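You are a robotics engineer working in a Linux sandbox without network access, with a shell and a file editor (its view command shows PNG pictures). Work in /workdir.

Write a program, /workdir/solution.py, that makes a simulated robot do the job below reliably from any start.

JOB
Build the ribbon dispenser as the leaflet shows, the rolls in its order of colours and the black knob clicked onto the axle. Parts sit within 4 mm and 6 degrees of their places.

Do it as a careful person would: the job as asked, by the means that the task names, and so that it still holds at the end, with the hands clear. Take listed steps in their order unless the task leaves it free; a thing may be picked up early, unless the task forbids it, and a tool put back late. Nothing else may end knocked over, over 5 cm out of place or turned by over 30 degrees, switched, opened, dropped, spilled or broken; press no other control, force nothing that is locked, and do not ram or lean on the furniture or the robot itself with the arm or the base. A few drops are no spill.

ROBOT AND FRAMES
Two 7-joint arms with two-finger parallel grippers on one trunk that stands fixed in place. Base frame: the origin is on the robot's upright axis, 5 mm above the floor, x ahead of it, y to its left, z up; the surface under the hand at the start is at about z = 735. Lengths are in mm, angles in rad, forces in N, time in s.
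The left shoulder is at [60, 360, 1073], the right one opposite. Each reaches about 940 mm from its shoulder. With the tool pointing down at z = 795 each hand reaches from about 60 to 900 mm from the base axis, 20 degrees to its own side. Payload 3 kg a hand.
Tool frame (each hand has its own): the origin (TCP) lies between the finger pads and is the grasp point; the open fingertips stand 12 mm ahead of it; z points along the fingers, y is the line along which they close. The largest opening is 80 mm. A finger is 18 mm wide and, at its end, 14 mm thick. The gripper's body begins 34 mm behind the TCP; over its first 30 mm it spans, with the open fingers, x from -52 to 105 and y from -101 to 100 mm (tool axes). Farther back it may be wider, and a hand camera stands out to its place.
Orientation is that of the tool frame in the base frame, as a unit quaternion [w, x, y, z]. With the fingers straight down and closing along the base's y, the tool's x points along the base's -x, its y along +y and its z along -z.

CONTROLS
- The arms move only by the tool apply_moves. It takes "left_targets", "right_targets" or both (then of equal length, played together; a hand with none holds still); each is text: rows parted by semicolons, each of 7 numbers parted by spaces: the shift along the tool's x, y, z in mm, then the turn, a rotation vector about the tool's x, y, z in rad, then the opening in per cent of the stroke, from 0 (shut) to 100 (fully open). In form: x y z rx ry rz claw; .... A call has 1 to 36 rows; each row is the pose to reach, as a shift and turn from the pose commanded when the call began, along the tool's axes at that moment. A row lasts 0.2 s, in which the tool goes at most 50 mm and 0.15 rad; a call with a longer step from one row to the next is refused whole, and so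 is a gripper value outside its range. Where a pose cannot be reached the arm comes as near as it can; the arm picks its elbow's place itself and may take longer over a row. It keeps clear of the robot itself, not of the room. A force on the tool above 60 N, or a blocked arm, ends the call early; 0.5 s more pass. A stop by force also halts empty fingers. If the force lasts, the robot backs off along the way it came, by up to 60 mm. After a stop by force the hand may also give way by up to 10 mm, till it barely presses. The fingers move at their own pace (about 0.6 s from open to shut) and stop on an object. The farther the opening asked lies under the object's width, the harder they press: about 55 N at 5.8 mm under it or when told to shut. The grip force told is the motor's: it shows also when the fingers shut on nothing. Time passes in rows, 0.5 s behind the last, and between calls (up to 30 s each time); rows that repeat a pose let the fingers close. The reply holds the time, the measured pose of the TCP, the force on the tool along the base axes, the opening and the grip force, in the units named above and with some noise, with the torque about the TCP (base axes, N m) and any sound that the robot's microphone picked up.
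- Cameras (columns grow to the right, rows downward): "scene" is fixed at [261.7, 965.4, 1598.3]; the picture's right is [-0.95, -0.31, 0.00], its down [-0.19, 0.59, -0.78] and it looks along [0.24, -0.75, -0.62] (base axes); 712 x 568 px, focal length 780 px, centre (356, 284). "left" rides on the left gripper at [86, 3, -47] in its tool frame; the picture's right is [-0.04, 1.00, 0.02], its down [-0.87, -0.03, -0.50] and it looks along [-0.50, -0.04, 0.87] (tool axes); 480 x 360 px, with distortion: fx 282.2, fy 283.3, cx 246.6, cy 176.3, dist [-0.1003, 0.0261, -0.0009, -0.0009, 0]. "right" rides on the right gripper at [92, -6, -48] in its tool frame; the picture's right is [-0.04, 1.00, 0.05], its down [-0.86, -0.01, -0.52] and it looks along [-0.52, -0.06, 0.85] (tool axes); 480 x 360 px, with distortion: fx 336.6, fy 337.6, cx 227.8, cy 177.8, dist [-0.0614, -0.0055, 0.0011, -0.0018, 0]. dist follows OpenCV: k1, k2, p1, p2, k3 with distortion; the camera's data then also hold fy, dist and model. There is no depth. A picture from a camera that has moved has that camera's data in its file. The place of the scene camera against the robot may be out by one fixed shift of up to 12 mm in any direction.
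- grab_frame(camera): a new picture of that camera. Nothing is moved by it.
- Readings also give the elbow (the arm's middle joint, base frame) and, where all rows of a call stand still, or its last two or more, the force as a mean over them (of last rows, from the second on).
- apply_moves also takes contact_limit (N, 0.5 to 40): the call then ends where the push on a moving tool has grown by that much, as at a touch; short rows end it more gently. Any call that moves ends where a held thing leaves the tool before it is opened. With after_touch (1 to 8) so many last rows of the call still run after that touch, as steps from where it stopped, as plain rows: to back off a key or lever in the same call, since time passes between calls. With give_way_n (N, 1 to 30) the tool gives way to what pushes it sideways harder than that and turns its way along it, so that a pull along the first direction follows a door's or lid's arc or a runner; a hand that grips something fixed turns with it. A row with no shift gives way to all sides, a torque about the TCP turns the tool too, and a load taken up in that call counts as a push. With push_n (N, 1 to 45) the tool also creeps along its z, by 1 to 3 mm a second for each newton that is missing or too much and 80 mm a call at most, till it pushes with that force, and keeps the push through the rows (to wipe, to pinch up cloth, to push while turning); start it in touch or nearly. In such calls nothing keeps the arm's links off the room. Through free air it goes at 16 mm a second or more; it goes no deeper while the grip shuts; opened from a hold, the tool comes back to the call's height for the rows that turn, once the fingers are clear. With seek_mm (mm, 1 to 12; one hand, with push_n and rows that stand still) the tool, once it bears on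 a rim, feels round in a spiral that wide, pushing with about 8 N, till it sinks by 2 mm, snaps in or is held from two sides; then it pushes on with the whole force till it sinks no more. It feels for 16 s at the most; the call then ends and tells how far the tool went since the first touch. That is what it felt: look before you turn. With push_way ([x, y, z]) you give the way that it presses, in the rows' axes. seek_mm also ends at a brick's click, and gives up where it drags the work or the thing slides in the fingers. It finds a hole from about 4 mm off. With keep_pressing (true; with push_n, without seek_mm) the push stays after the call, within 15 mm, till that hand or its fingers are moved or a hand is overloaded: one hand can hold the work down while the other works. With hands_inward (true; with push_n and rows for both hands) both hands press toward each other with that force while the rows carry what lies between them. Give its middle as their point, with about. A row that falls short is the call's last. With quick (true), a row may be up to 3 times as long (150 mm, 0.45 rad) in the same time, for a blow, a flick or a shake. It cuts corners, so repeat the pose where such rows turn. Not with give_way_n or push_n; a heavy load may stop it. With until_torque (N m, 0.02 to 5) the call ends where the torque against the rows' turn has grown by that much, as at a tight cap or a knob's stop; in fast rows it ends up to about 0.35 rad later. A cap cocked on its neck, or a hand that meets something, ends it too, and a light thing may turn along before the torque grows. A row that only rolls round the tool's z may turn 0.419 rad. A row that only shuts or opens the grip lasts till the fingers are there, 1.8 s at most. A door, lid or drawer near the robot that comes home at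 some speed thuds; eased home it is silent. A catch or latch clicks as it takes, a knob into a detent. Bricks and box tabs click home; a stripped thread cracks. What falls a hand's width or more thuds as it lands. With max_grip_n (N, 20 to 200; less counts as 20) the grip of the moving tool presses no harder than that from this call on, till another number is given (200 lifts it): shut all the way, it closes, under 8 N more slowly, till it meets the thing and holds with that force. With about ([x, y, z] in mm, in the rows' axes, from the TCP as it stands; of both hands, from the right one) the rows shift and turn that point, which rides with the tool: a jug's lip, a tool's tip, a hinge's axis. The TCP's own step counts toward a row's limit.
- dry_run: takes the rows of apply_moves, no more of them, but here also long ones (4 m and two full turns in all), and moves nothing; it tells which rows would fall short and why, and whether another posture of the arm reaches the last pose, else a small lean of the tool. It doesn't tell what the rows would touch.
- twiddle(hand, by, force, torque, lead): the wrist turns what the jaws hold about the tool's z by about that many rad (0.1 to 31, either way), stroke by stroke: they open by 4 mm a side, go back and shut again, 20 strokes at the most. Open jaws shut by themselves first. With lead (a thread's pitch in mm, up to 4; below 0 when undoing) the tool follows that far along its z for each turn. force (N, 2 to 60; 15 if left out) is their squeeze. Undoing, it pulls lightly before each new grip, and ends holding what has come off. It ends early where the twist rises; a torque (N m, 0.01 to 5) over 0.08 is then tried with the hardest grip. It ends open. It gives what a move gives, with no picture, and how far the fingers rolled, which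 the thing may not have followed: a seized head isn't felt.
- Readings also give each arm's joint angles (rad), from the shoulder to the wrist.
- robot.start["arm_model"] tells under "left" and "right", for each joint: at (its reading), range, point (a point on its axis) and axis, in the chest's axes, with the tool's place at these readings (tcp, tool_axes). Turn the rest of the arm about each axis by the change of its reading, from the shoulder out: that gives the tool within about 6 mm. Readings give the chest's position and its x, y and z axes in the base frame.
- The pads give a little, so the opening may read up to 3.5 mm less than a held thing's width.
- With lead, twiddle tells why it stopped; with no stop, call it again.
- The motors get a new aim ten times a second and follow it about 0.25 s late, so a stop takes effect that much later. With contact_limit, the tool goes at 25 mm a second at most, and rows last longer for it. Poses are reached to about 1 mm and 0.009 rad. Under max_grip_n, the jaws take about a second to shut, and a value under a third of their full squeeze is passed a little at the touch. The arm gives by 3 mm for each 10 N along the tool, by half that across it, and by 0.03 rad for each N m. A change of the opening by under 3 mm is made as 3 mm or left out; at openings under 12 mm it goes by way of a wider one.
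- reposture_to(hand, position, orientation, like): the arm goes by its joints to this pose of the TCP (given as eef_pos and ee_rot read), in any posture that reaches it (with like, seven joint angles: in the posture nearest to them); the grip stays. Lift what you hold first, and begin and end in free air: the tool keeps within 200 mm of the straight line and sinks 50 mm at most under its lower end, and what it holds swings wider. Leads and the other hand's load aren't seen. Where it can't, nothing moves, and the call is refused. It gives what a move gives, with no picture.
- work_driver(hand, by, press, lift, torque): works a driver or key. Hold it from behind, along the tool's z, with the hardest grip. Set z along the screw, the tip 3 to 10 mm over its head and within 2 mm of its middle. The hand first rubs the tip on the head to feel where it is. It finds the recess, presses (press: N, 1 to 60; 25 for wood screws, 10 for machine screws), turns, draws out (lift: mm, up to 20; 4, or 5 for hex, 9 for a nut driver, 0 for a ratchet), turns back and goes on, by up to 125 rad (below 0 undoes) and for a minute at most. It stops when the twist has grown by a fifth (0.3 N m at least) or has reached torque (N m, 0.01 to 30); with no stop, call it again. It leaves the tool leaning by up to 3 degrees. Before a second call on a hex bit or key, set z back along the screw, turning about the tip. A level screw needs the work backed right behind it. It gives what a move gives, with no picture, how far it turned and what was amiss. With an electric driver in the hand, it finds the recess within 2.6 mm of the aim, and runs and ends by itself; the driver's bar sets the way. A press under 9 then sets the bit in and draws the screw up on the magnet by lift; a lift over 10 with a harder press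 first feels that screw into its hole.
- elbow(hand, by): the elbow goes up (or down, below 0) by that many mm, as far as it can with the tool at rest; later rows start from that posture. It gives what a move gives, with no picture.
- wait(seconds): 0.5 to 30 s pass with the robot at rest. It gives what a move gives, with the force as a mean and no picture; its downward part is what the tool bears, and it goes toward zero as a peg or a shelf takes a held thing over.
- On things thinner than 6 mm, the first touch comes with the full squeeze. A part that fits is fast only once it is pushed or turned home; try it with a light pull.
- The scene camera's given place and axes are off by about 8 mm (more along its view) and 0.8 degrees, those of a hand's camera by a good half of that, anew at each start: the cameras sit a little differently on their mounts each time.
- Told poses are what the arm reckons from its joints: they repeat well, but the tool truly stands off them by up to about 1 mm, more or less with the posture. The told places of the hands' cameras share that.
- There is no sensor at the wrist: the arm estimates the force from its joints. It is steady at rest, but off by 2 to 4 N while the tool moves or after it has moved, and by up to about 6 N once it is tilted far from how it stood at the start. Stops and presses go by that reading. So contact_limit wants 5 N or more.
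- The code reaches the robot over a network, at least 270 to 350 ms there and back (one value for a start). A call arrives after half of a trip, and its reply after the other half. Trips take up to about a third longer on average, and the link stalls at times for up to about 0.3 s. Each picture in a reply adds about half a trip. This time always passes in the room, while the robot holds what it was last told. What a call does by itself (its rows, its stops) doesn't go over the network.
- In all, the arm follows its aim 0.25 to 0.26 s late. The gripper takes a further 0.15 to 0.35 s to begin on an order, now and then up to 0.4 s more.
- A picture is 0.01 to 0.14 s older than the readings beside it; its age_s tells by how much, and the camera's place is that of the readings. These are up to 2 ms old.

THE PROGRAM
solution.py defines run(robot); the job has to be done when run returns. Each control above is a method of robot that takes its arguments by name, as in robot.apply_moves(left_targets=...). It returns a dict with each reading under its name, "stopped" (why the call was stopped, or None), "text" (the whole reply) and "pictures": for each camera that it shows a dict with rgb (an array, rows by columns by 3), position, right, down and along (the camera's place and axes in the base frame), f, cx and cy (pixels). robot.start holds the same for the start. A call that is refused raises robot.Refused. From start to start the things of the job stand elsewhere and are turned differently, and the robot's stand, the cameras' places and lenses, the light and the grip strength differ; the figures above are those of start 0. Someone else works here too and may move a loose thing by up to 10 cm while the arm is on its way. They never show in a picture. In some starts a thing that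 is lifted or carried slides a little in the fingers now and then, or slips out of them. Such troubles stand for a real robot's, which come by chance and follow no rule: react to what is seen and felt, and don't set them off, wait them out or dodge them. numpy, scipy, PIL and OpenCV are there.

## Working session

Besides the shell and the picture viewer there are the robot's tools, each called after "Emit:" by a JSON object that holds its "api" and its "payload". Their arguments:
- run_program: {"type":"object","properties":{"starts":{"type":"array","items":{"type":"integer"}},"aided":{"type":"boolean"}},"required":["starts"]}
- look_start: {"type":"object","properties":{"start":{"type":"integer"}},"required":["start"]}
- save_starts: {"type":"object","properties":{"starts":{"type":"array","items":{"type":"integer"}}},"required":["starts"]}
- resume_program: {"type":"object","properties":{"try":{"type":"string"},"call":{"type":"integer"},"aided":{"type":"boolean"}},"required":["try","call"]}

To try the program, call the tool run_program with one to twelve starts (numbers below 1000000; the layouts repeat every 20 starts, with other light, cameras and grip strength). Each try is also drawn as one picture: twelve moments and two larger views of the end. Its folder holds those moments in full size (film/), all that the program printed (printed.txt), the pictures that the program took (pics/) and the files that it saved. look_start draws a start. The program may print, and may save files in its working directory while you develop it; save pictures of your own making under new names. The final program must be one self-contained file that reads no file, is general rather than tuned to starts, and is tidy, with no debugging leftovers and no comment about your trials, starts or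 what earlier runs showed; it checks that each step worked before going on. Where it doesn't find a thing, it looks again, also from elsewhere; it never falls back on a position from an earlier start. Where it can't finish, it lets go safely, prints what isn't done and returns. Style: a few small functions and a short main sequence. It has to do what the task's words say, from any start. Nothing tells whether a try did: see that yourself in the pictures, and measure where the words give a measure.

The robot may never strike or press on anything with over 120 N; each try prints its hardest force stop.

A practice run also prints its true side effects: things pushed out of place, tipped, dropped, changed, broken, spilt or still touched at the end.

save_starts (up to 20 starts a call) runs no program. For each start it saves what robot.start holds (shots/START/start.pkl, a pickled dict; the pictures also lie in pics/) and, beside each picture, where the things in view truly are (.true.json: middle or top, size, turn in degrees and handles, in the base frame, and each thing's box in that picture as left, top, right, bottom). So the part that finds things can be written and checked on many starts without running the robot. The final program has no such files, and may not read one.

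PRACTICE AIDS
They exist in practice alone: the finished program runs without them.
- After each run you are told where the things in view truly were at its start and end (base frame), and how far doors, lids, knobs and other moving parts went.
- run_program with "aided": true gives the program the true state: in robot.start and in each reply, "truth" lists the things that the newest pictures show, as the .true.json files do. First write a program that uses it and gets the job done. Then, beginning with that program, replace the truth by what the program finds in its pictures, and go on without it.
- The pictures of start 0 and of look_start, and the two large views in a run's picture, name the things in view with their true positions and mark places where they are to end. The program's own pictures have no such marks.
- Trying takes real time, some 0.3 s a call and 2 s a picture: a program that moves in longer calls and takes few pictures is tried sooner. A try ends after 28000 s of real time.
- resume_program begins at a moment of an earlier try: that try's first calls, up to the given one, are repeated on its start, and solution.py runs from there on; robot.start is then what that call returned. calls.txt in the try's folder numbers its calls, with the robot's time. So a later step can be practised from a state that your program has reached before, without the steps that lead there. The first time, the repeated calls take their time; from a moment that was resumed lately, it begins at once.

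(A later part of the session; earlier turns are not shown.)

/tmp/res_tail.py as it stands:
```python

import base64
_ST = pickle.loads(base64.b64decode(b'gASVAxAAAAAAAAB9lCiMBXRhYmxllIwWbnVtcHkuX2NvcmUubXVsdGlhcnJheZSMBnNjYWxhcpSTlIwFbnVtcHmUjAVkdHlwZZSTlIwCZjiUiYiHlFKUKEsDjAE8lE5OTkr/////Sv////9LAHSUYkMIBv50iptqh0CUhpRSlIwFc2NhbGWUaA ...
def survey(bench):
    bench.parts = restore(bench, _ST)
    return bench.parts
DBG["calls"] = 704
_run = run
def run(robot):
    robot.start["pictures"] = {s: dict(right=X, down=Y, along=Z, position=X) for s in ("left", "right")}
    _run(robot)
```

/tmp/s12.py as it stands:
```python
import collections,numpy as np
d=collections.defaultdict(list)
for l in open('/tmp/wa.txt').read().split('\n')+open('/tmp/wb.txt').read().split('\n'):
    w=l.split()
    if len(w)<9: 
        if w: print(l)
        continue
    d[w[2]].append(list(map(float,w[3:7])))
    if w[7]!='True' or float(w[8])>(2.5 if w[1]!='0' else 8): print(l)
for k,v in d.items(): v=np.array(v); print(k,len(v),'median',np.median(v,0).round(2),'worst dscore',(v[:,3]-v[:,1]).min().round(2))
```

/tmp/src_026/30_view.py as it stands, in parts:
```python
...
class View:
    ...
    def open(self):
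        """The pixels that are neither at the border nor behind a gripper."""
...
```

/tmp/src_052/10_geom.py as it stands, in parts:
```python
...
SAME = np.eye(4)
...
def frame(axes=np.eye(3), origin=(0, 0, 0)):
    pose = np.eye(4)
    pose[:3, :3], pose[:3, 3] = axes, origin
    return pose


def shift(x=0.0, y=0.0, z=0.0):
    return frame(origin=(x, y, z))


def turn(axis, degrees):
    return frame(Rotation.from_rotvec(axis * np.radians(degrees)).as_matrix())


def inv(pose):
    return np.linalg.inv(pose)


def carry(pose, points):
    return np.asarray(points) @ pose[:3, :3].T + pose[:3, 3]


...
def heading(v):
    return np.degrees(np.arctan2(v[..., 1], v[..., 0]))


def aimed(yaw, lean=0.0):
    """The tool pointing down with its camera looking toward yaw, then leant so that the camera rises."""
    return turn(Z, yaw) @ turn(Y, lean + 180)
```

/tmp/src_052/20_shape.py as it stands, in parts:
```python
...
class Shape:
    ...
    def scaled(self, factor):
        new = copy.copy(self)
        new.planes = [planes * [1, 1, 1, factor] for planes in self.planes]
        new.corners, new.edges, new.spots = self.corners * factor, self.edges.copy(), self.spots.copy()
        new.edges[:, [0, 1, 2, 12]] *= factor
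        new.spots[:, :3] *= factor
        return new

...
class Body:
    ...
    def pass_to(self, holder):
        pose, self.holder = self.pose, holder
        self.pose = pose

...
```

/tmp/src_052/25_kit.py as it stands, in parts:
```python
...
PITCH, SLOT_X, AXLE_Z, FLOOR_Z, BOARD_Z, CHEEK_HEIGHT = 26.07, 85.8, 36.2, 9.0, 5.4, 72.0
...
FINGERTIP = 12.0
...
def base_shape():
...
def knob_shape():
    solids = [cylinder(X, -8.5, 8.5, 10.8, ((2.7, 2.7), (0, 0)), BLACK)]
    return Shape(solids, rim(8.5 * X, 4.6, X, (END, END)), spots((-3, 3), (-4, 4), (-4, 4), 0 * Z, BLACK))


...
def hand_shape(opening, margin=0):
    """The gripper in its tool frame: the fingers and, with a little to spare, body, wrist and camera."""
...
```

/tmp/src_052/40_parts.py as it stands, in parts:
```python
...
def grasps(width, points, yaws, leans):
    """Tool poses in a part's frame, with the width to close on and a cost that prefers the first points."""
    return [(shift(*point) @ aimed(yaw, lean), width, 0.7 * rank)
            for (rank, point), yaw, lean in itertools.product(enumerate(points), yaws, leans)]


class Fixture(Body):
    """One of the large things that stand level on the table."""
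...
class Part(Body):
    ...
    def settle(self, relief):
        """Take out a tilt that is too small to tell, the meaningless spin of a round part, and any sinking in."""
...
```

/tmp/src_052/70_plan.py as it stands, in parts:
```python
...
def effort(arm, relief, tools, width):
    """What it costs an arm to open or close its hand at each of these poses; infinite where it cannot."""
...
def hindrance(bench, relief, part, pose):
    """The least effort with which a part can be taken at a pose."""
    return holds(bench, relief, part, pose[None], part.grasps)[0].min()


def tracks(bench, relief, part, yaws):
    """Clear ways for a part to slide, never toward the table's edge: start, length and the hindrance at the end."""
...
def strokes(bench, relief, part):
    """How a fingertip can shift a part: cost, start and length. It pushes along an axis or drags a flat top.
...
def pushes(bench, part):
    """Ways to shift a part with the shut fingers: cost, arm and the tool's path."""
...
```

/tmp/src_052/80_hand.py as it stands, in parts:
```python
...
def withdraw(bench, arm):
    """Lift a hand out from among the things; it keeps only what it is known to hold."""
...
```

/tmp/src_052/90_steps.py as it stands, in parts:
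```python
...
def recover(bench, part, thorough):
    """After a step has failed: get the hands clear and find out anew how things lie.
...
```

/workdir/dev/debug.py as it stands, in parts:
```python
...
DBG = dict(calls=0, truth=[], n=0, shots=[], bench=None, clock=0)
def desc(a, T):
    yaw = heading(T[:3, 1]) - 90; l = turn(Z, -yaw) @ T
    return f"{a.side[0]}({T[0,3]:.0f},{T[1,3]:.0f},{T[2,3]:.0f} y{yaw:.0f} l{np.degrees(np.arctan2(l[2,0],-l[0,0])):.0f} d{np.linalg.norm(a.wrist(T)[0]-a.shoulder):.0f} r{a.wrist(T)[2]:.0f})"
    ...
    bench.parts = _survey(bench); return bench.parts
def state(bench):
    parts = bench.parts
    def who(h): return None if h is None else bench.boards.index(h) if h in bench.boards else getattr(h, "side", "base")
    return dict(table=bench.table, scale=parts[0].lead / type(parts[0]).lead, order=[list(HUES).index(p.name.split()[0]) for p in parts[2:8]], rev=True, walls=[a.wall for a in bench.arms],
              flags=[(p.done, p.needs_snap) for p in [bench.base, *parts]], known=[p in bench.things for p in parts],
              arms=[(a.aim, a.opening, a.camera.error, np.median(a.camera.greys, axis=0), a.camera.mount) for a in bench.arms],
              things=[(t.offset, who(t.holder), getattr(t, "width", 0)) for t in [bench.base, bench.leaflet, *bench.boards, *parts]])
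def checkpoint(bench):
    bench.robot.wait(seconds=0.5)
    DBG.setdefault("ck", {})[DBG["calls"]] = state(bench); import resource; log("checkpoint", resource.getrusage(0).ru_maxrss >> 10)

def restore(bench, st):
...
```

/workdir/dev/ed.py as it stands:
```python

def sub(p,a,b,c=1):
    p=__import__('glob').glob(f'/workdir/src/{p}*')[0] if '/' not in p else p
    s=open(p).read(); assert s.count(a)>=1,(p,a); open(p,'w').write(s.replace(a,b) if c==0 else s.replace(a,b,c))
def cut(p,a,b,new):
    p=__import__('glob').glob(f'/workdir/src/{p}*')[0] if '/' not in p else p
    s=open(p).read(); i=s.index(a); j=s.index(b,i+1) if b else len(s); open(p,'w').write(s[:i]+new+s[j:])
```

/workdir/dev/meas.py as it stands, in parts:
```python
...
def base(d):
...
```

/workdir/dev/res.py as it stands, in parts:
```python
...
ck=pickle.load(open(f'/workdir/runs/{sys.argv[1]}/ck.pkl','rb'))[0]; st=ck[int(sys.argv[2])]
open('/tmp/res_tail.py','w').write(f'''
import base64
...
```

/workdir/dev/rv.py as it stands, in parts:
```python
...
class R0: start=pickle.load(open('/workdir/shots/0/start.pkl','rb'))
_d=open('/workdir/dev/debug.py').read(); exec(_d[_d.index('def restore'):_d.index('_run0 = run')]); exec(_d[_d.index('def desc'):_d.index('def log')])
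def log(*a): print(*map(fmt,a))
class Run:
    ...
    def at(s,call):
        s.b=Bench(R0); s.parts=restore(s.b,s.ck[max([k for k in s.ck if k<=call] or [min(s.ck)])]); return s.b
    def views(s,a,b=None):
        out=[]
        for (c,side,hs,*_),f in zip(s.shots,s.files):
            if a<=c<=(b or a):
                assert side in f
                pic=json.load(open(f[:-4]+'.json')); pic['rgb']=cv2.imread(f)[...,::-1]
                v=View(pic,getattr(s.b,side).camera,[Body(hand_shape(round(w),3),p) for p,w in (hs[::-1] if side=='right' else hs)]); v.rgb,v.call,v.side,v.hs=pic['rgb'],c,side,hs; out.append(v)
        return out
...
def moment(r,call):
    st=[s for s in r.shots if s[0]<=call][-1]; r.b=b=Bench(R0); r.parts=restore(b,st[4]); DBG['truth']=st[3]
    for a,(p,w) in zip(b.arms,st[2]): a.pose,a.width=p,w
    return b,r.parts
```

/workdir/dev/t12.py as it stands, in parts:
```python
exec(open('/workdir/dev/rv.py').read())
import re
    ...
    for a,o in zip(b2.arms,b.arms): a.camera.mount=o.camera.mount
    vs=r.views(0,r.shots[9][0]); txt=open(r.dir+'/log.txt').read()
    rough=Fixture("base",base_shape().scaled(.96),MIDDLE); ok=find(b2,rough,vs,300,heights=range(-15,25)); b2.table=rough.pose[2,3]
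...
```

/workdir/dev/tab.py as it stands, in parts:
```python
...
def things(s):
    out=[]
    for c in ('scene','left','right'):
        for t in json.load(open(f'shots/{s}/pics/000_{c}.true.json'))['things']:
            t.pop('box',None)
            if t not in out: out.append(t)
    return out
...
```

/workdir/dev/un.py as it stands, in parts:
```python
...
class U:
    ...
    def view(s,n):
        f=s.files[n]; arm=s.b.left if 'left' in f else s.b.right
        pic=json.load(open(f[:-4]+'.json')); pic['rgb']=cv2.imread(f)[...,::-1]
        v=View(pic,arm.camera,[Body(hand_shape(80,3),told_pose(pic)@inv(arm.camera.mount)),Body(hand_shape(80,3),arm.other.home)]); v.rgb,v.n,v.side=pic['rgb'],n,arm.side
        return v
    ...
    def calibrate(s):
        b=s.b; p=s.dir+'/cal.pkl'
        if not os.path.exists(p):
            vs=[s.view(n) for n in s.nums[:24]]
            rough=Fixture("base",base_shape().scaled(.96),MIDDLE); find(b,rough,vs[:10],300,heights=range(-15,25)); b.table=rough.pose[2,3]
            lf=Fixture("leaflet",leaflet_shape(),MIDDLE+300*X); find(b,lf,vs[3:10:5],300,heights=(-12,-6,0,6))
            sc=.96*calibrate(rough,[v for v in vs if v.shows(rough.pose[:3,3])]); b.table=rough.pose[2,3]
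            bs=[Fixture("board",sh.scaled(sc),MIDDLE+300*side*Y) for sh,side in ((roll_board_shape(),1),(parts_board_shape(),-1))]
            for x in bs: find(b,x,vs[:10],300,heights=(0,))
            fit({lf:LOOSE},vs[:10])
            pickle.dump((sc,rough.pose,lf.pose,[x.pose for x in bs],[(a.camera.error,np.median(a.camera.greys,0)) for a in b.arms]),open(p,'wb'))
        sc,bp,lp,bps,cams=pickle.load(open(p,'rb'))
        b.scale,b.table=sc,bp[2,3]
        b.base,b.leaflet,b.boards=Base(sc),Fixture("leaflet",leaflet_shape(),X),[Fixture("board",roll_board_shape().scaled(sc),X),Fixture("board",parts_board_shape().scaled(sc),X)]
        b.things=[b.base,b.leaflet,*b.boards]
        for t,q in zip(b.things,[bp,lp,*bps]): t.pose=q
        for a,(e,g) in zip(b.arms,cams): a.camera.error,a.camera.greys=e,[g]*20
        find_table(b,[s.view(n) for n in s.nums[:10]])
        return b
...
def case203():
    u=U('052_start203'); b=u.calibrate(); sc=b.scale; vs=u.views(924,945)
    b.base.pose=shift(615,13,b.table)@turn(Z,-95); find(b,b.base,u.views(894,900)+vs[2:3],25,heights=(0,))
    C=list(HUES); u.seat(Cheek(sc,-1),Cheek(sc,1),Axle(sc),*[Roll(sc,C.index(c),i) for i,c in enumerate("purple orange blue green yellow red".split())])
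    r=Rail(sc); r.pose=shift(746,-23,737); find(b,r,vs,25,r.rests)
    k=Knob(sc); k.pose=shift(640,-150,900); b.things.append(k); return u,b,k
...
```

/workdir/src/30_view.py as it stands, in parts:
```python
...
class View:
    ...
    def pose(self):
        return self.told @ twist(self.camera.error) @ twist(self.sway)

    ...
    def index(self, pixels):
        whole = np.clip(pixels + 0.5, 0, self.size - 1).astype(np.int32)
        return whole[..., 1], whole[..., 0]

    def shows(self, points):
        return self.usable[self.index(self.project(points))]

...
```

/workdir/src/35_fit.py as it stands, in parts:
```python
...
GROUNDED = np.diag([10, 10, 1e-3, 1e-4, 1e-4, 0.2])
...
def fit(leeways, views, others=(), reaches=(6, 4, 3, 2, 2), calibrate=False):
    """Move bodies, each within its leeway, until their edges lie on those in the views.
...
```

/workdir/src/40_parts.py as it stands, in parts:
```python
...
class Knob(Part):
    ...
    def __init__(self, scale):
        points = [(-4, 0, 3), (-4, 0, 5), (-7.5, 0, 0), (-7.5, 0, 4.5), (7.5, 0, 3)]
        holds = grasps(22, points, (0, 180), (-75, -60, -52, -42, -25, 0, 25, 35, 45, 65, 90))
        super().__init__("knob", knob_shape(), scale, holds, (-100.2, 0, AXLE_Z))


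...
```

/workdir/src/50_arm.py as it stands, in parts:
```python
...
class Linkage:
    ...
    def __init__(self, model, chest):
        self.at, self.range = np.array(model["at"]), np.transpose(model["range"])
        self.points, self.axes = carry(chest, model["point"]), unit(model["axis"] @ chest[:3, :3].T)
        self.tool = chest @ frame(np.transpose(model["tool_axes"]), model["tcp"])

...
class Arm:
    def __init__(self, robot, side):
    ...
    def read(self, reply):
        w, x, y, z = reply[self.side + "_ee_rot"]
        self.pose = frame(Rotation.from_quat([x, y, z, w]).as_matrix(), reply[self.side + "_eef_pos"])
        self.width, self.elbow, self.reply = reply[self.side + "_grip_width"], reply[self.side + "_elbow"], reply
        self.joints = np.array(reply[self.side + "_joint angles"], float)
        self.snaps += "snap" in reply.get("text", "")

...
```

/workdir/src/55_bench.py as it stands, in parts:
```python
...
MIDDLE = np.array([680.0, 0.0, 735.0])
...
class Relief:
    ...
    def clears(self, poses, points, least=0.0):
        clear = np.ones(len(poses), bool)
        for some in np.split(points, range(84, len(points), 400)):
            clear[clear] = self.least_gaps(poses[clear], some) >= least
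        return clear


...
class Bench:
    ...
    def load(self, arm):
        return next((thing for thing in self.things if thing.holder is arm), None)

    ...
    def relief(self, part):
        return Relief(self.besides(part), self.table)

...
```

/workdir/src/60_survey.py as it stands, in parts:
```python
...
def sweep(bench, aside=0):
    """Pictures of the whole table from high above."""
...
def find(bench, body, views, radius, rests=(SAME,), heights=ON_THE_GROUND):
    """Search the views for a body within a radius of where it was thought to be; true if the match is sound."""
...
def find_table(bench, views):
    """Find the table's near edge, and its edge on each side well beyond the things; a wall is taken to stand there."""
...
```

```bash
cd /workdir && cat > dev/t13.py <<'E'
exec(open('/workdir/dev/rv.py').read())
import re
def log(*a): pass
for name in sys.argv[1:]:
    r=Run(name); b=r.b; sw=r.views(0,r.shots[9][0]); parts=r.parts; b.things=b.things[:4]; find_table(b,sw)
    for l in open(r.dir+'/log.txt'):
        m=re.match(r'\[(\d+) \d+s\] find (.*) s([\d.]+) e\[(.*?)\] (\w+) (230) ([\d.]+) \[(.*?)\]',l)
        if not m: continue
        c=int(m[1]); p,=[p for p in parts if p.name==m[2]]
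        if p in b.things: continue
        board=b.boards[not isinstance(p,Roll)]; p.holder,p.offset=board,SAME
        if c!=globals().get('lc'): cs=[s[0] for s in r.shots if s[0]<=c][-3:]; vs=r.views(cs[0],c)+[v for v in sw if v.shows(board.pose[:3,3])][:2]; lc=c
        ok=find(b,p,vs,230,p.rests[:1])
        print(name,c,m[2].replace('left ','').replace('right ','').replace(' ','_'),m[3],m[7],round(p.support,2),round(p.score,2),ok,round(np.linalg.norm(np.float32(m[8].split())-p.pose[:3,3]),1),m[5],flush=True)
    lc=None
E
R=$(ls -d runs/04[6-9]*/ck.pkl runs/05*/ck.pkl | sed 's#runs/##;s#/ck.pkl##' | grep -v "04[8]_start160\|050_start160")
(python3 dev/t12.py $(echo "$R" | awk 'NR%2' | grep -v 046_start148) > /tmp/wa.txt 2>&1 &
python3 dev/t13.py $(echo "$R" | grep -v 046_start148) > /tmp/wb.txt 2>&1; wait); python3 /tmp/s12.py
```

```text
Still running in the background as job /tmp/bash_jobs.1000/0c85eee6512b (pid 29258).
```

```bash
cat /tmp/bash_jobs.1000/0c85eee6512b/stdout | cut -c1-150
```

```text
047_start161 186 cheek 0.59 0.19 0.48 0.37 True 33.9 False
047_start161 196 cheek 0.51 0.33 0.91 0.58 True 14.3 True
047_start161 206 cheek 0.39 0.29 0.96 0.63 True 10.3 False
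047_start161 262 cheek 0.45 0.19 0.97 0.64 True 23.7 False
047_start161 272 cheek 0.50 0.33 0.96 0.62 True 13.8 True
047_start161 281 cheek 0.43 0.33 0.9 0.61 True 17.0 False
047_start161 303 cheek 0.44 0.33 0.9 0.62 True 18.3 False
047_start161 313 cheek 0.54 0.34 0.95 0.6 True 14.9 True
047_start161 322 cheek 0.47 0.26 0.92 0.62 True 15.0 False
047_start161 370 cheek 0.50 0.28 0.9 0.61 True 11.5 False
047_start161 380 cheek 0.53 0.32 0.92 0.58 True 14.7 True
047_start161 390 cheek 0.44 0.28 0.77 0.56 True 17.2 False
047_start161 412 cheek 0.51 0.33 0.9 0.62 True 16.4 True
050_start180 608 knob 0.30 0.00 0.3 0.0 False 0.1 False
051_start160 488 axle 0.83 0.59 0.79 0.62 True 2.9 True
rough 12 median [0.8  0.6  0.82 0.6 ] worst dscore -0.01
leaflet 12 median [0.88 0.54 0.88 0.54] worst dscore -0.11
base 34 median [0.92 0.67 0.92 0.67] worst dscore -0.01
cheek 88 median [0.88 0.51 0.9  0.52] worst dscore -0.03
blue_roll 38 median [1.04 0.44 1.04 0.46] worst dscore -0.02
orange_roll 37 median [1.01 0.42 1.01 0.44] worst dscore -0.03
red_roll 36 median [1.04 0.4  1.04 0.46] worst dscore -0.03
green_roll 36 median [1.03 0.36 1.04 0.42] worst dscore -0.02
yellow_roll 36 median [1.03 0.41 1.03 0.42] worst dscore -0.04
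purple_roll 36 median [1.04 0.44 1.04 0.48] worst dscore -0.03
axle 40 median [0.8  0.58 0.81 0.58] worst dscore -0.03
knob 61 median [0.93 0.58 0.93 0.58] worst dscore -0.07
rail 36 median [0.96 0.66 0.96 0.66] worst dscore -0.05
```

```bash
cd /workdir && head -12 dev/ex5.py | cut -c1-160; echo ...; head -12 dev/ex6.py | cut -c1-160; cat dev/mk.sh; awk '$2>1660 && $2<1712' runs/052_start203/calls.txt | tr '\n' ';'; sed -n 140,260p src/50_arm.py
```

```text
def run(robot):
    b = Bench(robot); a = b.right
    def el(t): log(t, np.array(a.reply["right_elbow"]).round(), np.array(a.joints))
    a.go(a.home); b.left.go(b.left.home); el("home")
    for x, y, yaw in ((620, -257, -100), (620, -257, -228), (570,-100,-100), (512, 95, 30), (480,-150,15)):
        a.move(shift(x, y, 930) @ aimed(yaw)); el((x, y, yaw))
    t = a.reply["clock"]; a.read(b.robot.elbow(hand="right", by=200)); el("elbow %.1f" % (a.reply["clock"] - t)); log(a.reply["text"][-200:].replace("\n","|"), 
    for x, y, yaw in ((620, -257, -100), (620, -257, -228), (570,-100,-100), (512, 95, 30), (480,-150,15)):
        a.move(shift(x, y, 930) @ aimed(yaw)); el((x, y, yaw))
        try:
            t = a.reply["clock"]; a.read(b.robot.elbow(hand="right", by=200)); el("   elbow %.1f" % (a.reply["clock"] - t))
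...

def run(robot):
    bench = Bench(robot)
    views = sweep(bench)
    scale = 0.96
    rough = find_fixture(bench, Fixture("base", base_shape().scaled(scale), MIDDLE), views, range(-15, 25))
    bench.table, centre = rough.pose[2, 3], rough.pose[:3, 3]
    first = rough.pose.copy()
    bench.leaflet = find_fixture(bench, Fixture("leaflet", leaflet_shape(), MIDDLE + 300 * X), views[3::5], (-12, -6, 0, 6))
    close = []
    for arm in bench.arms:
        bench.park(bench.other(arm))
#!/bin/bash
cd /workdir; cat src/*.py dev/debug.py "$@" > solution.py; python3 dev/undef.py
809 1661.8 s apply_moves;810 1662.1 s grab_frame;811 1665.6 s dry_run;812 1669.5 s apply_moves;813 1672.1 s apply_moves;814 1672.4 s grab_frame;815 1675.0 s apply_moves;816 1677.5 s apply_moves;817 1679.4 s apply_moves;818 1681.0 s apply_moves;819 1682.8 s apply_moves;820 1683.2 s dry_run;821 1686.8 s apply_moves;822 1688.9 s apply_moves;823 1690.1 s apply_moves;824 1691.1 s apply_moves;825 1692.8 s apply_moves;826 1693.8 s apply_moves;827 1699.2 s apply_moves;828 1700.3 s apply_moves;829 1702.3 s reposture_to;830 1702.7 s dry_run;831 1706.9 s apply_moves;832 1707.3 s grab_frame;833 1707.8 s dry_run;834 1711.0 s apply_moves;835 1711.4 s grab_frame;836 1711.9 s dry_run;        """Place, swing and spin of a pose; straight lines in these keep the wrist within its range."""
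        axis = np.cross(-Z, pose[:3, 2])
        swing = unit(axis) * np.arctan2(np.linalg.norm(axis), -pose[2, 2])
        spin = heading(Rotation.from_rotvec(-swing).apply(-pose[:3, 0]))
        _, bearing, roll = self.wrist(pose)
        spin += 360 * round((bearing + roll - 45 * self.sign - spin) / 360)
        return np.r_[pose[:3, 3], swing, spin]

    def way(self, targets, stride):
        """Poses, a row apart, that lead through the targets."""
        poses, stops = [], [self.coordinates(pose) for pose in (self.aim, *targets)]
        for a, b in zip(stops, stops[1:]):
            degrees = np.degrees(np.linalg.norm((b - a)[3:6])) + abs((b - a)[6])
            count = int(max(np.linalg.norm((b - a)[:3]) / ROW_MM, degrees / ROW_DEGREES) / stride) + 1
            poses += [twist(c[:6]) @ aimed(c[6]) for c in np.linspace(a, b, count + 1)[1:]]
        return poses

    def rows(self, poses):
        rows = np.array([[*between(self.aim, pose), 100 * self.opening / STROKE] for pose in poses])
        for before, spin in zip(rows[:, 3:6], rows[1:, 3:6]):
            if np.linalg.norm(spin - before) > np.pi:
                spin -= 2 * np.pi * unit(spin)
        return {self.side + "_targets": "; ".join(" ".join("%.5f" % v for v in row) for row in rows)}

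    def reaches(self, *targets):
        try:
            return "every row is in reach" in self.robot.dry_run(**self.rows(self.way(targets, 7)))["text"]
        except self.robot.Refused:
            return False

    def send(self, poses, **options):
        """Play rows; true if all of them ran. A stop leaves both arms aimed at where they are."""
        reply, self.aim = self.robot.apply_moves(**self.rows(poses), **options), poses[-1]
        whole = not reply["stopped"] and "out of reach" not in reply["text"]
        for arm in (self, self.other):
            arm.read(reply)
            arm.aim = arm.aim if whole else arm.pose
        return whole

    def move(self, *targets, stride=1.0, **options):
        """Go through the targets as far as the elbow keeps off the wall; true if nothing stopped the arm."""
        poses = self.way(targets, stride)
        while poses:
            if stride == 1 and not options:
                self.tuck_in(poses)
            if self.room(self.elbow) < JOINT_BULGE + 10:
                self.read(self.robot.elbow(hand=self.side, by=60))
            count = int(np.clip((self.room(self.elbow) - JOINT_BULGE) / (14 * stride), 1, MOST_ROWS))
            now, *ahead = self.foresee(self.joints, poses[:count])
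            count = (np.minimum.accumulate(ahead) > min(JOINT_BULGE, now - 1)).sum()
            if not count or not self.send(poses[:count], **options):
                return False
            del poses[:count]
        return True

    def go(self, *targets, **options):
        self.move(*targets, **options)
        self.verify(targets[-1])

    def verify(self, pose):
        if max(gap(pose, self.pose)) > 3.5:
            self.aim = self.pose
            raise Trouble(f"the {self.side} arm fell short ({self.reply['stopped'] or 'no stop was told'})")

    def grip(self, opening):
        self.opening = float(np.clip(opening, 0, STROKE))
        self.send([self.aim] * 2)

    def reposture(self, pose, joints):
        """Go to a pose by the joints, in the posture nearest to the given one."""
        orientation = np.roll(Rotation.from_matrix(pose[:3, :3]).as_quat(), 1).tolist()
        with contextlib.suppress(self.robot.Refused):
            self.read(self.robot.reposture_to(hand=self.side, position=pose[:3, 3].tolist(),
                                              orientation=orientation, like=joints))
            self.aim = self.pose if self.reply["stopped"] else pose

    def foresee(self, joints, poses):
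        """The room that the elbow has now and will have at each of the poses, starting in a posture."""
        return self.room(list(self.linkage.elbows(joints, [self.aim, *poses])))

    def tuck_in(self, poses):
        """Swing the elbow aside if it would come near the wall along poses; true if it will then keep off it."""
        for _ in range(4):
            if self.foresee(self.joints, poses).min() > JOINT_BULGE + 50:
                return True
            postures = self.joints + np.outer([0, 0.3, -0.3, 0.7, -0.7], self.linkage.swing(self.joints))
            rooms = [min(*self.foresee(joints, poses), JOINT_BULGE + 90) for joints in postures]
            if max(rooms) < rooms[0] + 5:
                break
            log("   tuck", self.side, np.array(rooms), self.joints, self.aim[:3, 3])
            self.reposture(self.aim, postures[np.argmax(rooms)].tolist())
        return max(rooms) > JOINT_BULGE + 10
```

```bash
cd /workdir && cat > /tmp/mkst.py <<'E'
exec(open('/workdir/dev/un.py').read())
import base64
u=U('052_start203'); b=u.b
sc,bp,lp,bps,cams=pickle.load(open(u.dir+'/cal.pkl','rb'))
if abs(bp[2,3]-731)>.3:
    b=u.calibrate(); vs=[u.view(n) for n in u.nums[:24]]; rough=Fixture("base",base_shape().scaled(sc),MIDDLE); rough.pose=shift(z=731-bp[2,3])@bp
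    sc*=fit({rough:GROUNDED},[v for v in vs if v.shows(bp[:3,3])],reaches=(4,3,3,2,2),calibrate=True)
    for x in b.boards: x.pose=shift(z=731-x.pose[2,3])@x.pose
    pickle.dump((sc,rough.pose,lp,[x.pose for x in b.boards],[(a.camera.error,np.median(a.camera.greys,0)) for a in b.arms]),open(u.dir+'/cal.pkl','wb')); print(sc,rough.support)
u,b,k=case203()
_d=open('/workdir/dev/debug.py').read(); exec(_d[_d.index('def state'):_d.index('def checkpoint')])
T=b.things; b.parts=[T[4],T[5],*T[7:13][::-1],T[6],k,T[13]]; print([p.name for p in b.parts])
for p in [b.base,*b.parts[:9]]: p.done=True
st=state(b)
open('/tmp/res_tail.py','w').write(f'''
import base64
_ST = pickle.loads(base64.b64decode({base64.b64encode(pickle.dumps(st))!r}))
def survey(bench):
    bench.parts = restore(bench, _ST)
    for a in bench.arms: a.aim = a.pose
    k = bench.parts[9]; k.pose = shift(*bench.right.pose[:3, 3]); log("lost at", k.pose[:3, 3])
    for a in bench.arms: withdraw(bench, a)
    find_table(bench, sweep(bench))
    recover(bench, k, False)
    return bench.parts
DBG["calls"] = 826
_run = run
def run(robot):
    robot.start["pictures"] = {{s: dict(right=X, down=Y, along=Z, position=X) for s in ("left", "right")}}
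    _run(robot)
''')
os.system('/workdir/dev/mk.sh /tmp/res_tail.py')
E
python3 /tmp/mkst.py
```

```text
2250 lines
edges [750.  616.    1.5] [ 750. -696. -178.] [473.   0.  92.]
1.0207810183111878 0.8846498131752014
edges [750.  618.    1.5] [ 750. -696. -178.] [473.   0.  92.]
find base s0.58 sc0.37 [623.  12. 731.] [-0.09 -1.   -0.  ] True 25 
find rail s0.99 sc0.76 [746. -24. 737.] [-0.3   0.95 -0.  ] True 25 
['left cheek', 'right cheek', 'red roll', 'yellow roll', 'green roll', 'blue roll', 'orange roll', 'purple roll', 'axle', 'knob', 'rail']
```

```bash
cd /workdir && ls runs | tail -3 && wc -l solution.py && tail -c 400 solution.py && cp -r src /tmp/src_053
```

```text
052_start206
052_start209
052_start219
2250 solution.py
pose
    k = bench.parts[9]; k.pose = shift(*bench.right.pose[:3, 3]); log("lost at", k.pose[:3, 3])
    for a in bench.arms: withdraw(bench, a)
    find_table(bench, sweep(bench))
    recover(bench, k, False)
    return bench.parts
DBG["calls"] = 826
_run = run
def run(robot):
    robot.start["pictures"] = {s: dict(right=X, down=Y, along=Z, position=X) for s in ("left", "right")}
    _run(robot)
```

Emit:
{"api": "resume_program", "payload": {"try": "052_start203", "call": 826, "aided": true}}

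```text
start 203: the program ran to its end; ended at 2081 s after 234 calls; force stops 0; side effects: none; picture: runs/054_start203/film.png
truly, at the start (base frame, mm): ribbon dispenser base middle [608.0, 47.0, 746.0], turned -18.0 degrees; ribbon roll middle [714.0, 209.0, 764.0], turned 168.0 degrees; ribbon roll middle [605.0, 301.0, 765.0], turned 131.0 degrees; ribbon roll middle [611.0, 355.0, 764.0], turned 174.0 degrees; ribbon roll middle [725.0, 315.0, 764.0], turned 174.0 degrees; ribbon roll middle [720.0, 262.0, 764.0], turned 174.0 degrees; ribbon roll middle [600.0, 249.0, 764.0], turned 174.0 degrees; wooden cheek middle [764.0, -224.0, 779.0], turned 86.0 degrees; wooden cheek middle [758.0, -306.0, 779.0], turned 86.0 degrees; steel axle middle [655.0, -283.0, 745.0], turned 9.0 degrees; wooden rail middle [547.0, -285.0, 750.0], turned 107.0 degrees; black end knob middle [767.0, -377.0, 745.0], turned 12.0 degrees; parts board middle [660.0, 282.0, 744.0], turned -96.0 degrees; parts board middle [673.0, -269.0, 741.0], turned -94.0 degrees; folded blue t-shirt middle [608.0, 698.0, 762.0], turned -87.0 degrees
truly, at the end (base frame, mm): ribbon dispenser base middle [615.0, 13.0, 746.0], turned -95.0 degrees; ribbon roll middle [629.0, 80.0, 769.0], turned 175.0 degrees; ribbon roll middle [626.0, 52.0, 769.0], turned 175.0 degrees; ribbon roll middle [624.0, 26.0, 769.0], turned 175.0 degrees; ribbon roll middle [622.0, -2.0, 769.0], turned -5.0 degrees; ribbon roll middle [619.0, -28.0, 769.0], turned -5.0 degrees; ribbon roll middle [617.0, -53.0, 768.0], turned -5.0 degrees; wooden cheek middle [615.0, -74.0, 783.0], turned 85.0 degrees; wooden cheek middle [630.0, 100.0, 783.0], turned 85.0 degrees; steel axle middle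 [623.0, 12.0, 767.0], turned -5.0 degrees; wooden rail middle [746.0, -23.0, 737.0], turned 108.0 degrees; black end knob middle [673.0, -39.0, 742.0], turned -58.0 degrees
Not finished, as no way was found to take the knob. Not in place: all parts.
```

```bash
cd /workdir && cut -c1-170 runs/054_start203/log.txt; sed -n 57,200p src/70_plan.py; sed -n 12,50p src/25_kit.py; sed -n 90,110p src/25_kit.py
```

```text
[826 0s] lost at [607.6 -77.5 891.9]
[857 1742s] edges [750.  618.    1.5] [ 750. -696. -178.] [473.   0.  92.]
[871 1764s] find base s0.82 e[-0.2  0.1 -0.3] True 25 0.32 [622.9  12.3 730.5] [-0.09 -1.    0.  ]
[882 1783s] find knob s0.32 e[-101.1    2.2   53.2] False 25 0.02 [571.9 -36.8 795.2] [-0.77 -0.63  0.09]
[891 1798s] find knob s0.49 e[-77.4 107.3  35.5] False 150 0.10 [595.6  68.3 777.5] [-0.77 -0.64  0.04]
[926 1865s] find knob s0.75 e[-1.5 -0.4 -0. ] True 60 0.46 [671.5 -39.4 742. ] [ 0.83  0.54 -0.17]
[935 1881s] find knob s0.68 e[-1.3 -0.4  0.4] True 25 0.48 [671.7 -39.4 742.4] [ 0.85  0.5  -0.18]
[938 1887s]    hole -1.00 -0.64 0.84
[938 1887s] TROUBLE in survey
[938 1887s] lost at [670.1 -55.5 874.6]
[968 1930s] edges [750. 624.   3.] [ 750. -696. -178.] [473.   0.  92.]
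[982 1952s] find base s0.82 e[-0.3 -0.  -0.1] True 25 0.31 [622.9  12.2 730.6] [-0.09 -1.   -0.  ]
[993 1972s] find knob s0.76 e[-0.6  0.1 -0.4] True 25 0.34 [672.4 -38.9 741.6] [ 0.84  0.54 -0.03]
[996 1978s]    hole -1.00 -0.52 0.84
[996 1978s] TROUBLE in survey
[996 1978s] lost at [670.9 -55.5 873.7]
[1026 2022s] edges [750. 638.   3.] [ 750. -696. -178.] [473.   0.  92.]
[1040 2043s] find base s0.82 e[-0.2  0.1 -0.2] True 25 0.31 [622.9  12.4 730.6] [-0.09 -1.   -0.  ]
[1051 2063s] find knob s0.79 e[-0.3  0.  -0.7] True 25 0.34 [672.7 -39.  741.3] [0.85 0.53 0.  ]
[1054 2069s]    hole -1.00 -0.49 0.86
[1060 2081s] cpu 62.36 rss 379
def stopovers(bench, part, relief):
    """Places to put a part down for a new grasp; first as it will lie there, then tilted either way."""
    turns = [turn(Z, yaw) @ rest for yaw in range(0, 360, 30) for rest in part.rests
             if yaw == 0 or not (part.round and abs(rest[2, 0]) > 0.9)]
    lying = free_places(bench, part, relief, turns, 50)
    if len(lying) < 15 * len(turns):
        lying = free_places(bench, part, relief, turns, 25)
    costs = np.hypot(lying[:, 0, 3] - 550, lying[:, 1, 3] / 2) / 50 + peril(bench, lying)
    lying = lying[np.argsort(costs, kind="stable")[:30 * len(turns)]]
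    stops = np.array([lying @ turn(Y, tilt) for tilt in dict.fromkeys((0, -part.tipping, part.tipping))])
    lowest = (stops[..., 2, :3] @ part.shape.corners.T).min(-1)
    stops[..., 2, 3] += lowest[0] - lowest
    return stops


Move = collections.namedtuple("Move", "arm start end width offset lies")


def plan(bench, part, path, arms):
    """The next move toward having a part in one of the arms, held so that it can follow a path.

    The move ends at the end of the path, or else at a stopover, and then tells how the part lies there.
    """
    relief, held = bench.relief(part), part.held
    grips = part.grasps + [(inv(part.offset), part.width, 0)] if held else part.grasps
    costs, twins = holds(bench, relief, part, np.array([part.pose, *path]), grips)
    if held:
        costs[..., 0] = np.inf
        costs[bench.arms.index(part.holder), -1, 0] = 0
    onward = finish = costs[..., 1:].max(2) + [[0 if arm in arms else np.inf] for arm in bench.arms]
    if np.isinf(costs[..., 0] + finish).all():
        stops = stopovers(bench, part, relief)
        there, turned = holds(bench, relief, part, stops, grips)
        visits = 1 + sum(np.linalg.norm(stops[..., :3, 3] - stay, axis=-1) < 40 for stay in part.stays)
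        for _ in range(3):
            via = there + REGRASP * visits + peril(bench, stops) + (there[:, :, 0] + onward[..., None]).min((0, 1))
            via[:, :, 1:] += 1
            onward = np.minimum(finish, via.min((2, 3), initial=np.inf))
    choice = cheapest(costs[..., 0] + onward, part)
    arm, (grasp, width, _) = bench.arms[choice[0]], grips[choice[1]]
    start = part.pose @ twins[choice][0] @ grasp
    if finish[choice] < np.inf:
        grasp = twins[choice][-1] @ grasp
        return Move(arm, start, path[-1] @ grasp, width, inv(grasp), None)
    stop = cheapest(via[choice], part)
    grasp = turned[choice][stop] @ grasp
    return Move(arm, start, stops[stop] @ grasp, width, inv(grasp), stops[0, stop[1]])


def cheapest(costs, part):
    if np.isinf(costs).all():
        raise NoWay(f"no way was found to take the {part.name}")
    return np.unravel_index(np.argmin(costs), costs.shape)


def hindrance(bench, relief, part, pose):
    """The least effort with which a part can be taken at a pose."""
    return holds(bench, relief, part, pose[None], part.grasps)[0].min()


def tracks(bench, relief, part, yaws):
    """Clear ways for a part to slide, never toward the table's edge: start, length and the hindrance at the end."""
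    centre = part.pose[:3, 3]
    for yaw, length in itertools.product(yaws, (35, 70)):
        track = shift(*centre[:2], part.corners[:, 2].min()) @ turn(Z, yaw)
        slid = np.array([track @ shift(x) @ inv(track) @ part.pose for x in range(5, length + 1, 5)])
        inward = inland(bench, slid[-1, :3, 3]) > 25 or track[:3, 0] @ (MIDDLE - centre) > length / 2
        if inward and relief.lean.clears(slid, part.points, -2.5).all():
            yield track, length, max(hindrance(bench, relief, part, pose) for pose in slid[-2:])


def strokes(bench, relief, part):
    """How a fingertip can shift a part: cost, start and length. It pushes along an axis or drags a flat top.

    Where sliding would not free the part, a push high up on a broad side is preferred, which lays it on another face.
    """
    height = np.ptp(part.corners[:, 2])
    axes = np.vstack([e * (part.pose @ twin)[:3, :3].T for twin in part.twins[::3] for e in BOTH])
    for track, length, then in tracks(bench, relief, part, np.unique(heading(axes[np.abs(axes[:, 2]) < 0.5]).round())):
        rear = carry(inv(track), part.corners)[:, 0].min() - 22
        for rise in np.arange(2, height - 3, 4):
            yield min(then + rise / 4, 200 - rear - rise), track @ shift(rear, 0, rise), length + 10
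    if not part.round and height < 14:
        for track, length, then in tracks(bench, relief, part, range(0, 360, 30)):
            yield then + 4, track @ shift(z=height - 2.2), length


def pushes(bench, part):
    """Ways to shift a part with the shut fingers: cost, arm and the tool's path."""
    relief = bench.relief(part)
    for cost, start, length in strokes(bench, relief, part):
        for arm, spin in itertools.product(bench.arms, range(0, 360, 90)):
            path = np.array([start @ shift(x, 0, FINGERTIP) @ aimed(spin) for x in np.linspace(0, length, 6)])
            yield cost + length / 35 + effort(arm, relief, path[:, None], 0).max(), arm, path


def in_the_lane(bench, part, poses):
    """Whether a part would lie where the axle and the knob are brought to the base, for each of many poses."""
    local = inv(bench.base.pose) @ poses
    x, y, z = (local[:, k, :3] @ part.points.T + local[:, k, 3:] for k in range(3))
    return ((x > LANE[0, 0]) & (x < LANE[-1, 0] - 20) & (np.abs(y) < 35) & (z > LANE[0, 2])).any(1)


def building_site(bench):
    """Where the base faces the robot, well off the table's edge, in reach of both hands and with room at its ends."""
    base, relief, leaflet = bench.base, bench.relief(bench.base), Relief([bench.leaflet], bench.table)
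    sites = free_places(bench, base, relief, [turn(Z, yaw) for yaw in range(-130, -49, 5)], 10)
    cost = np.abs(heading(sites[:, :3, 0]) + 90) / 15 + np.abs(sites[:, 0, 3] - 630) / 70 + peril(bench, sites)
    cost += 4 * ~relief.clears(sites, LANE) + ~relief.grown(35).clears(sites, base.points, -1)
    for arm, stations, spin in zip(bench.arms, ((-130, -100), range(105, 306, 40)), (0, 180)):
        far_end = sites[:, :3, 3] + 60 * arm.sign * sites[:, :3, 0]
        cost += (np.maximum(np.linalg.norm((far_end - arm.shoulder)[:, :2], axis=1) - 700, 0) / 50) ** 2
        tools = sites[:, None, None] @ np.array([[shift(x, 0, 42) @ aimed(spin, -25)] for x in stations])
        cost += np.minimum(effort(arm, leaflet, tools, 22).max((1, 2)), 30)
    return sites[np.argmin(cost)] if len(sites) else base.pose


    """The two sloped rails and the pointed dividers that hold a row of rolls."""
    half = 3 * PITCH
    slope = ((8.6, 0), (21.4, 13.4), (29.9, 13.4), (29.9, 0))
    blade = ((-1.95, 0), (1.95, 0), (-1.95, 17), (1.95, 17), (0, 20.8))
    rails = [Solid([(e * (half + 1.9), y + side * a, z + b) for e in BOTH for a, b in slope]) for side in BOTH]
    return rails + [Solid([(x + a, y + e * 17.1, z + b) for e in BOTH for a, b in blade])
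                    for x in np.linspace(-half, half, 7)]


def base_shape():
    solids = [box((-110, 110), (-56, 40), (0, FLOOR_Z))] + cradle(0, FLOOR_Z)
    for e in BOTH:
        solids.append(box((e * 91.3, e * 99.4), (-35.8, 35.8), (FLOOR_Z, 21.1)))
        solids += [box((e * 80.5, e * 91.3), (side * 28.6, side * 35.8), (FLOOR_Z, 21.1)) for side in BOTH]
    return Shape(solids, (), spots((-100, -35, 35, 100), (-48, 30), [9], Z, WOOD)
                 + spots((-70, 0, 70), (-68, 54), [9], Z, PLAIN) + spots((-124, 124), (-30, 15), [9], Z, PLAIN))


def board_shape(fittings):
    lips = [box((-120, 120), (e * 136, e * 140.2), (BOARD_Z, 9.1)) for e in BOTH]
    top = spots((-105, 105), (-120, 0, 120), [BOARD_Z], Z, WOOD)
    return Shape([box((-120, 120), (-140.2, 140.2), (0, BOARD_Z))] + lips + fittings, (),
                 top + spots((-140, 140), (-100, 100), [0], Z, PLAIN))


def roll_board_shape():
    return board_shape(cradle(60.2, BOARD_Z) + cradle(-55, BOARD_Z))


def parts_board_shape():
    fittings = []
    for e in BOTH:
        for x in (-49.8, 30.2):
            fittings += [box((x + e * 5.5, x + e * 14), (49, 121.5), (BOARD_Z, 17.5)),
                         box((x - 5.5, x + 5.5), (85.2 + e * 28.6, 85.2 + e * 36.2), (BOARD_Z, 17.5))]
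        for ys, top in (((-115.5, -75.5), 13.7), ((-36, -4), 14.5), ((-31, -24.7), 19.6), ((-15.3, -9), 19.6)):
            fittings.append(box((e * 56, e * 64), ys, (BOARD_Z, top)))
    return board_shape(fittings)

@functools.lru_cache(maxsize=None)
def hand_shape(opening, margin=0):
    """The gripper in its tool frame: the fingers and, with a little to spare, body, wrist and camera."""
    inner, wide, thick, tip = opening / 2 - margin, 9.5 + margin, 14 + 2 * margin, FINGERTIP + margin
    end = list(itertools.product(((wide, -9), (wide, tip - 2.5), (wide - 3, tip)), (0, thick)))
    shank = ((7, -9), (thick, -9), (7, -36), (thick + 12, -28), (thick + 12, -36))
    solids = [box((-22, 22), (-105, 105), (-110, -32)), box((-56, -22), (-20, 20), (-88, -41)),
              box((-48, 48), (-48, 48), (-230, -105))]
    for e in BOTH:
        solids.append(Solid([(side * x, e * (inner + y), z) for side in BOTH for (x, z), y in end]))
        solids.append(Solid([(side * (wide + 1), e * (inner + y), z) for side in BOTH for y, z in shank]))
    if not margin:
        solids += [box((72, 110), (-22, 22), (-85, -46)), box((22, 72), (-8, 8), (-100, -70))]
    return Shape(solids)
```

```bash
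cd /workdir && cat > dev/t14.py <<'E'
# parts fallen next to the dispenser: can they be taken, or nudged free?
exec(open('/workdir/dev/rv.py').read())
def log(*a): pass
N=int(os.environ.get('N',24)); r=Run('051_start160')
for idx in map(int,sys.argv[1:]):
    rng=np.random.default_rng(idx)
    c=min(k for k,st in r.ck.items() if all(f[0] for f in st['flags'][:idx+1])); b=r.at(c); p=r.parts[idx]; p.pass_to(None); relief=b.relief(p); out=[]; t=time.time()
    while len(out)<N:
        k=rng.integers(len(p.rests)); yaw=rng.uniform(0,180) if rng.random()<.75 else 0; pose=frame(b.base.pose[:3,:3])@turn(Z,yaw)@p.rests[k]
        a=rng.uniform(0,2*np.pi); d=b.base.pose[:3,:3]@[np.cos(a),np.sin(a),0]; o=carry(b.base.pose,(rng.uniform(-100,100),0,0))
        z=-carry(pose,p.shape.corners)[:,2].min()
        line=np.array([shift(*(o+s*d+z*Z))@pose for s in range(30,260)]); ok=np.flatnonzero(relief.clears(line,p.points,-.8))
        if len(ok)<20: continue
        p.pose=line[ok[0 if rng.random()<.5 else rng.integers(20)]]; at=carry(inv(b.base.pose),p.pose[:3,3])[:2].round().astype(int); res='x'
        if np.abs(at).max()>230: continue
        for n in range(5):
            if hindrance(b,relief,p,p.pose)<np.inf: res=n; break
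            costs,arms,paths=zip(*pushes(b,p),(np.inf,None,None))
            if np.isinf(costs).all(): res='X'; break
            path=paths[np.argmin(costs)]; mv=path[-1][:3,3]-path[0][:3,3]; L=np.linalg.norm(mv)
            if np.linalg.norm((carry(path[0],FINGERTIP*Z)-p.pose[:3,3])[:2])>12: mv*=(L-10)/L
            p.pose=shift(*mv)@p.pose
        out.append((res,int(k),round(yaw),tuple(map(int,at))))
    print(p.name,dict(collections.Counter(o[0] for o in out)),round(time.time()-t),'s',[o for o in out if isinstance(o[0],str)],flush=True)
E
(python3 dev/t14.py 9 1 10 > /tmp/wa.txt 2>&1 & python3 dev/t14.py 6 8 > /tmp/wb.txt 2>&1; wait); cat /tmp/wa.txt /tmp/wb.txt
```

```text
knob {0: 14, 'X': 10} 36 s [('X', 1, 0, (57, 52)), ('X', 1, 0, (-71, 47)), ('X', 1, 41, (-38, 61)), ('X', 1, 0, (-31, -62)), ('X', 1, 163, (-42, -75)), ('X', 1, 0, (-67, -67)), ('X', 1, 120, (-41, 48)), ('X', 1, 7, (92, -63)), ('X', 1, 153, (-15, -64)), ('X', 1, 43, (-63, -65))]
right cheek {0: 22, 1: 2} 26 s []
rail {'x': 12, 'X': 3, 0: 8, 1: 1} 319 s [('x', 1, 149, (55, 72)), ('X', 1, 152, (-80, 87)), ('x', 1, 163, (78, 50)), ('x', 1, 60, (-140, -148)), ('x', 1, 45, (-64, 85)), ('x', 1, 49, (32, -135)), ('X', 1, 150, (-58, 97)), ('x', 1, 117, (109, 36)), ('x', 1, 64, (151, 75)), ('x', 1, 45, (-79, 68)), ('x', 1, 9, (-24, -72)), ('x', 1, 98, (118, -38)), ('x', 1, 77, (142, 64)), ('X', 1, 0, (53, -62)), ('x', 1, 0, (111, 45))]
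orange roll {0: 23, 1: 1} 6 s []
axle {'X': 2, 0: 20, 1: 2} 20 s [('X', 0, 178, (38, 44)), ('X', 0, 28, (-46, 55))]
```

```bash
cd /workdir && python3 - <<'E'
exec(open('/workdir/dev/ed.py').read())
sub('40','''        super().__init__("knob", knob_shape(), scale, holds, (-100.2, 0, AXLE_Z))
''','''        by_its_ends = [(pose, width, 6) for pose, width, _ in grasps(17, [(0, 0, 4), (0, 0, 11)], (-90, 90), [0])]
        super().__init__("knob", knob_shape(), scale, holds + by_its_ends, (-100.2, 0, AXLE_Z))
''')
sub('70','''    if not part.round and height < 14:
        for track, length, then in tracks(bench, relief, part, range(0, 360, 30)):
''','''    if height < 14 or isinstance(part, Knob):
        yaws = heading(part.pose[:3, 0]) + np.arange(0, 360, 180 if part.round and abs(part.pose[2, 0]) < 0.5 else 30)
        for track, length, then in tracks(bench, relief, part, yaws):
''')
sub('70','It pushes along an axis or drags a flat top.','It pushes along an axis or drags on its top.')
sub('70','''    relief = bench.relief(part)
    for cost, start, length in strokes(bench, relief, part):
        for arm, spin in itertools.product(bench.arms, range(0, 360, 90)):
            path = np.array([start @ shift(x, 0, FINGERTIP) @ aimed(spin) for x in np.linspace(0, length, 6)])
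''','''    relief, turns = bench.relief(part), [aimed(spin, lean) for spin in range(0, 360, 90) for lean in (0, -25, 25)]
    stances = [shift(z=-carry(pose, hand_shape(0).corners)[:, 2].min()) @ pose for pose in turns]
    for cost, start, length in strokes(bench, relief, part):
        for arm, stance in itertools.product(bench.arms, stances):
            path = np.array([start @ shift(x) @ stance for x in np.linspace(0, length, 6)])
''')
E
sed -i 's/k=rng.integers(len(p.rests));/k=rng.integers(len(p.rests)) if idx!=9 or rng.random()<.3 else 1;/' dev/t14.py
(N=80 python3 dev/t14.py 9 > /tmp/wa.txt 2>&1 & N=60 python3 dev/t14.py 6 8 1 > /tmp/wb.txt 2>&1; wait); cat /tmp/wa.txt /tmp/wb.txt
```

```text
knob {0: 61, 'X': 9, 1: 10} 84 s [('X', 1, 143, (-70, 48)), ('X', 1, 41, (-33, 57)), ('X', 1, 114, (21, 48)), ('X', 1, 120, (-41, 48)), ('X', 1, 67, (-62, 47)), ('X', 1, 139, (33, 52)), ('X', 1, 35, (30, 57)), ('X', 1, 32, (-40, 48)), ('X', 1, 150, (-1, 57))]
orange roll {0: 57, 1: 1, 3: 1, 'X': 1} 25 s [('X', 0, 139, (35, 56))]
axle {1: 13, 0: 44, 'x': 1, 'X': 1, 2: 1} 80 s [('x', 0, 28, (-46, 55)), ('X', 0, 0, (19, 42))]
right cheek {0: 52, 1: 7, 'X': 1} 97 s [('X', 2, 138, (-137, -11))]
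```

```bash
cd /workdir && python3 - <<'E'
exec(open('/workdir/dev/ed.py').read())
cut('70','def pushes','def in_the_lane','''def pushes(bench, part):
    """Ways to shift a part with the shut fingers, best held square to the way: cost, arm and the tool's path."""
    relief, angles = bench.relief(part), list(itertools.product(range(0, 360, 15), (0, -20, 20, 35)))
    turns, askew = [aimed(*pair) for pair in angles], np.array([3 * bool(spin % 90) for spin, _ in angles])
    stances = np.array([shift(z=-carry(pose, hand_shape(0).corners)[:, 2].min()) @ pose for pose in turns])
    for (cost, start, length), arm in itertools.product(strokes(bench, relief, part), bench.arms):
        paths = np.array([start @ shift(x) for x in np.linspace(0, length, 6)]) @ stances[:, None]
        costs = effort(arm, relief, paths[:, :, None], 0).max((1, 2)) + askew
        yield cost + length / 35 + costs.min(), arm, paths[costs.argmin()]


''')
E
(N=80 python3 dev/t14.py 9 1 > /tmp/wa.txt 2>&1 & N=60 python3 dev/t14.py 6 8 > /tmp/wb.txt 2>&1; wait); cat /tmp/wa.txt /tmp/wb.txt
cat > /tmp/t2.py <<'E'
exec(open('/workdir/dev/rv.py').read())
r=Run.__new__(Run); r.dir='/workdir/runs/054_start203'; r.ck,r.shots=pickle.load(open(r.dir+'/ck.pkl','rb'))
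for c in (938,1054):
  b,parts=moment(r,c); k=parts[9]; k.settle(b.relief(k)); t=time.time(); print(k.pose[:3,0],hindrance(b,b.relief(k),k,k.pose))
  for cost,a,p in sorted(pushes(b,k),key=lambda x:x[0])[:3]: print(round(cost,1),desc(a,p[0]),desc(a,p[-1]))
  print(time.time()-t)
E
python3 /tmp/t2.py
```

```text
knob {0: 61, 1: 18, 'X': 1} 86 s [('X', 1, 114, (21, 48))]
right cheek {0: 68, 1: 11, 'X': 1} 144 s [('X', 2, 138, (-137, -11))]
orange roll {0: 57, 1: 2, 3: 1} 23 s []
axle {1: 14, 0: 44, 'X': 1, 2: 1} 70 s [('X', 0, 0, (19, 42))]
[ 0.86  0.51 -0.  ] inf
inf l(655,-11,745 y-60 l-0 d625 r17) l(678,-50,745 y-60 l-0 d664 r19)
inf r(655,-11,745 y-60 l-0 d614 r-135) r(678,-50,745 y-60 l-0 d615 r-132)
inf l(655,-11,749 y-60 l-0 d624 r17) l(678,-50,749 y-60 l-0 d663 r19)
2.4401800632476807
[0.85 0.53 0.  ] inf
inf l(655,-11,745 y-58 l-0 d625 r19) l(679,-49,745 y-58 l-0 d665 r20)
inf r(655,-11,745 y-58 l-0 d614 r-133) r(679,-49,745 y-58 l-0 d617 r-130)
inf l(655,-11,749 y-58 l-0 d624 r19) l(679,-49,749 y-58 l-0 d664 r20)
2.177233934402466
```

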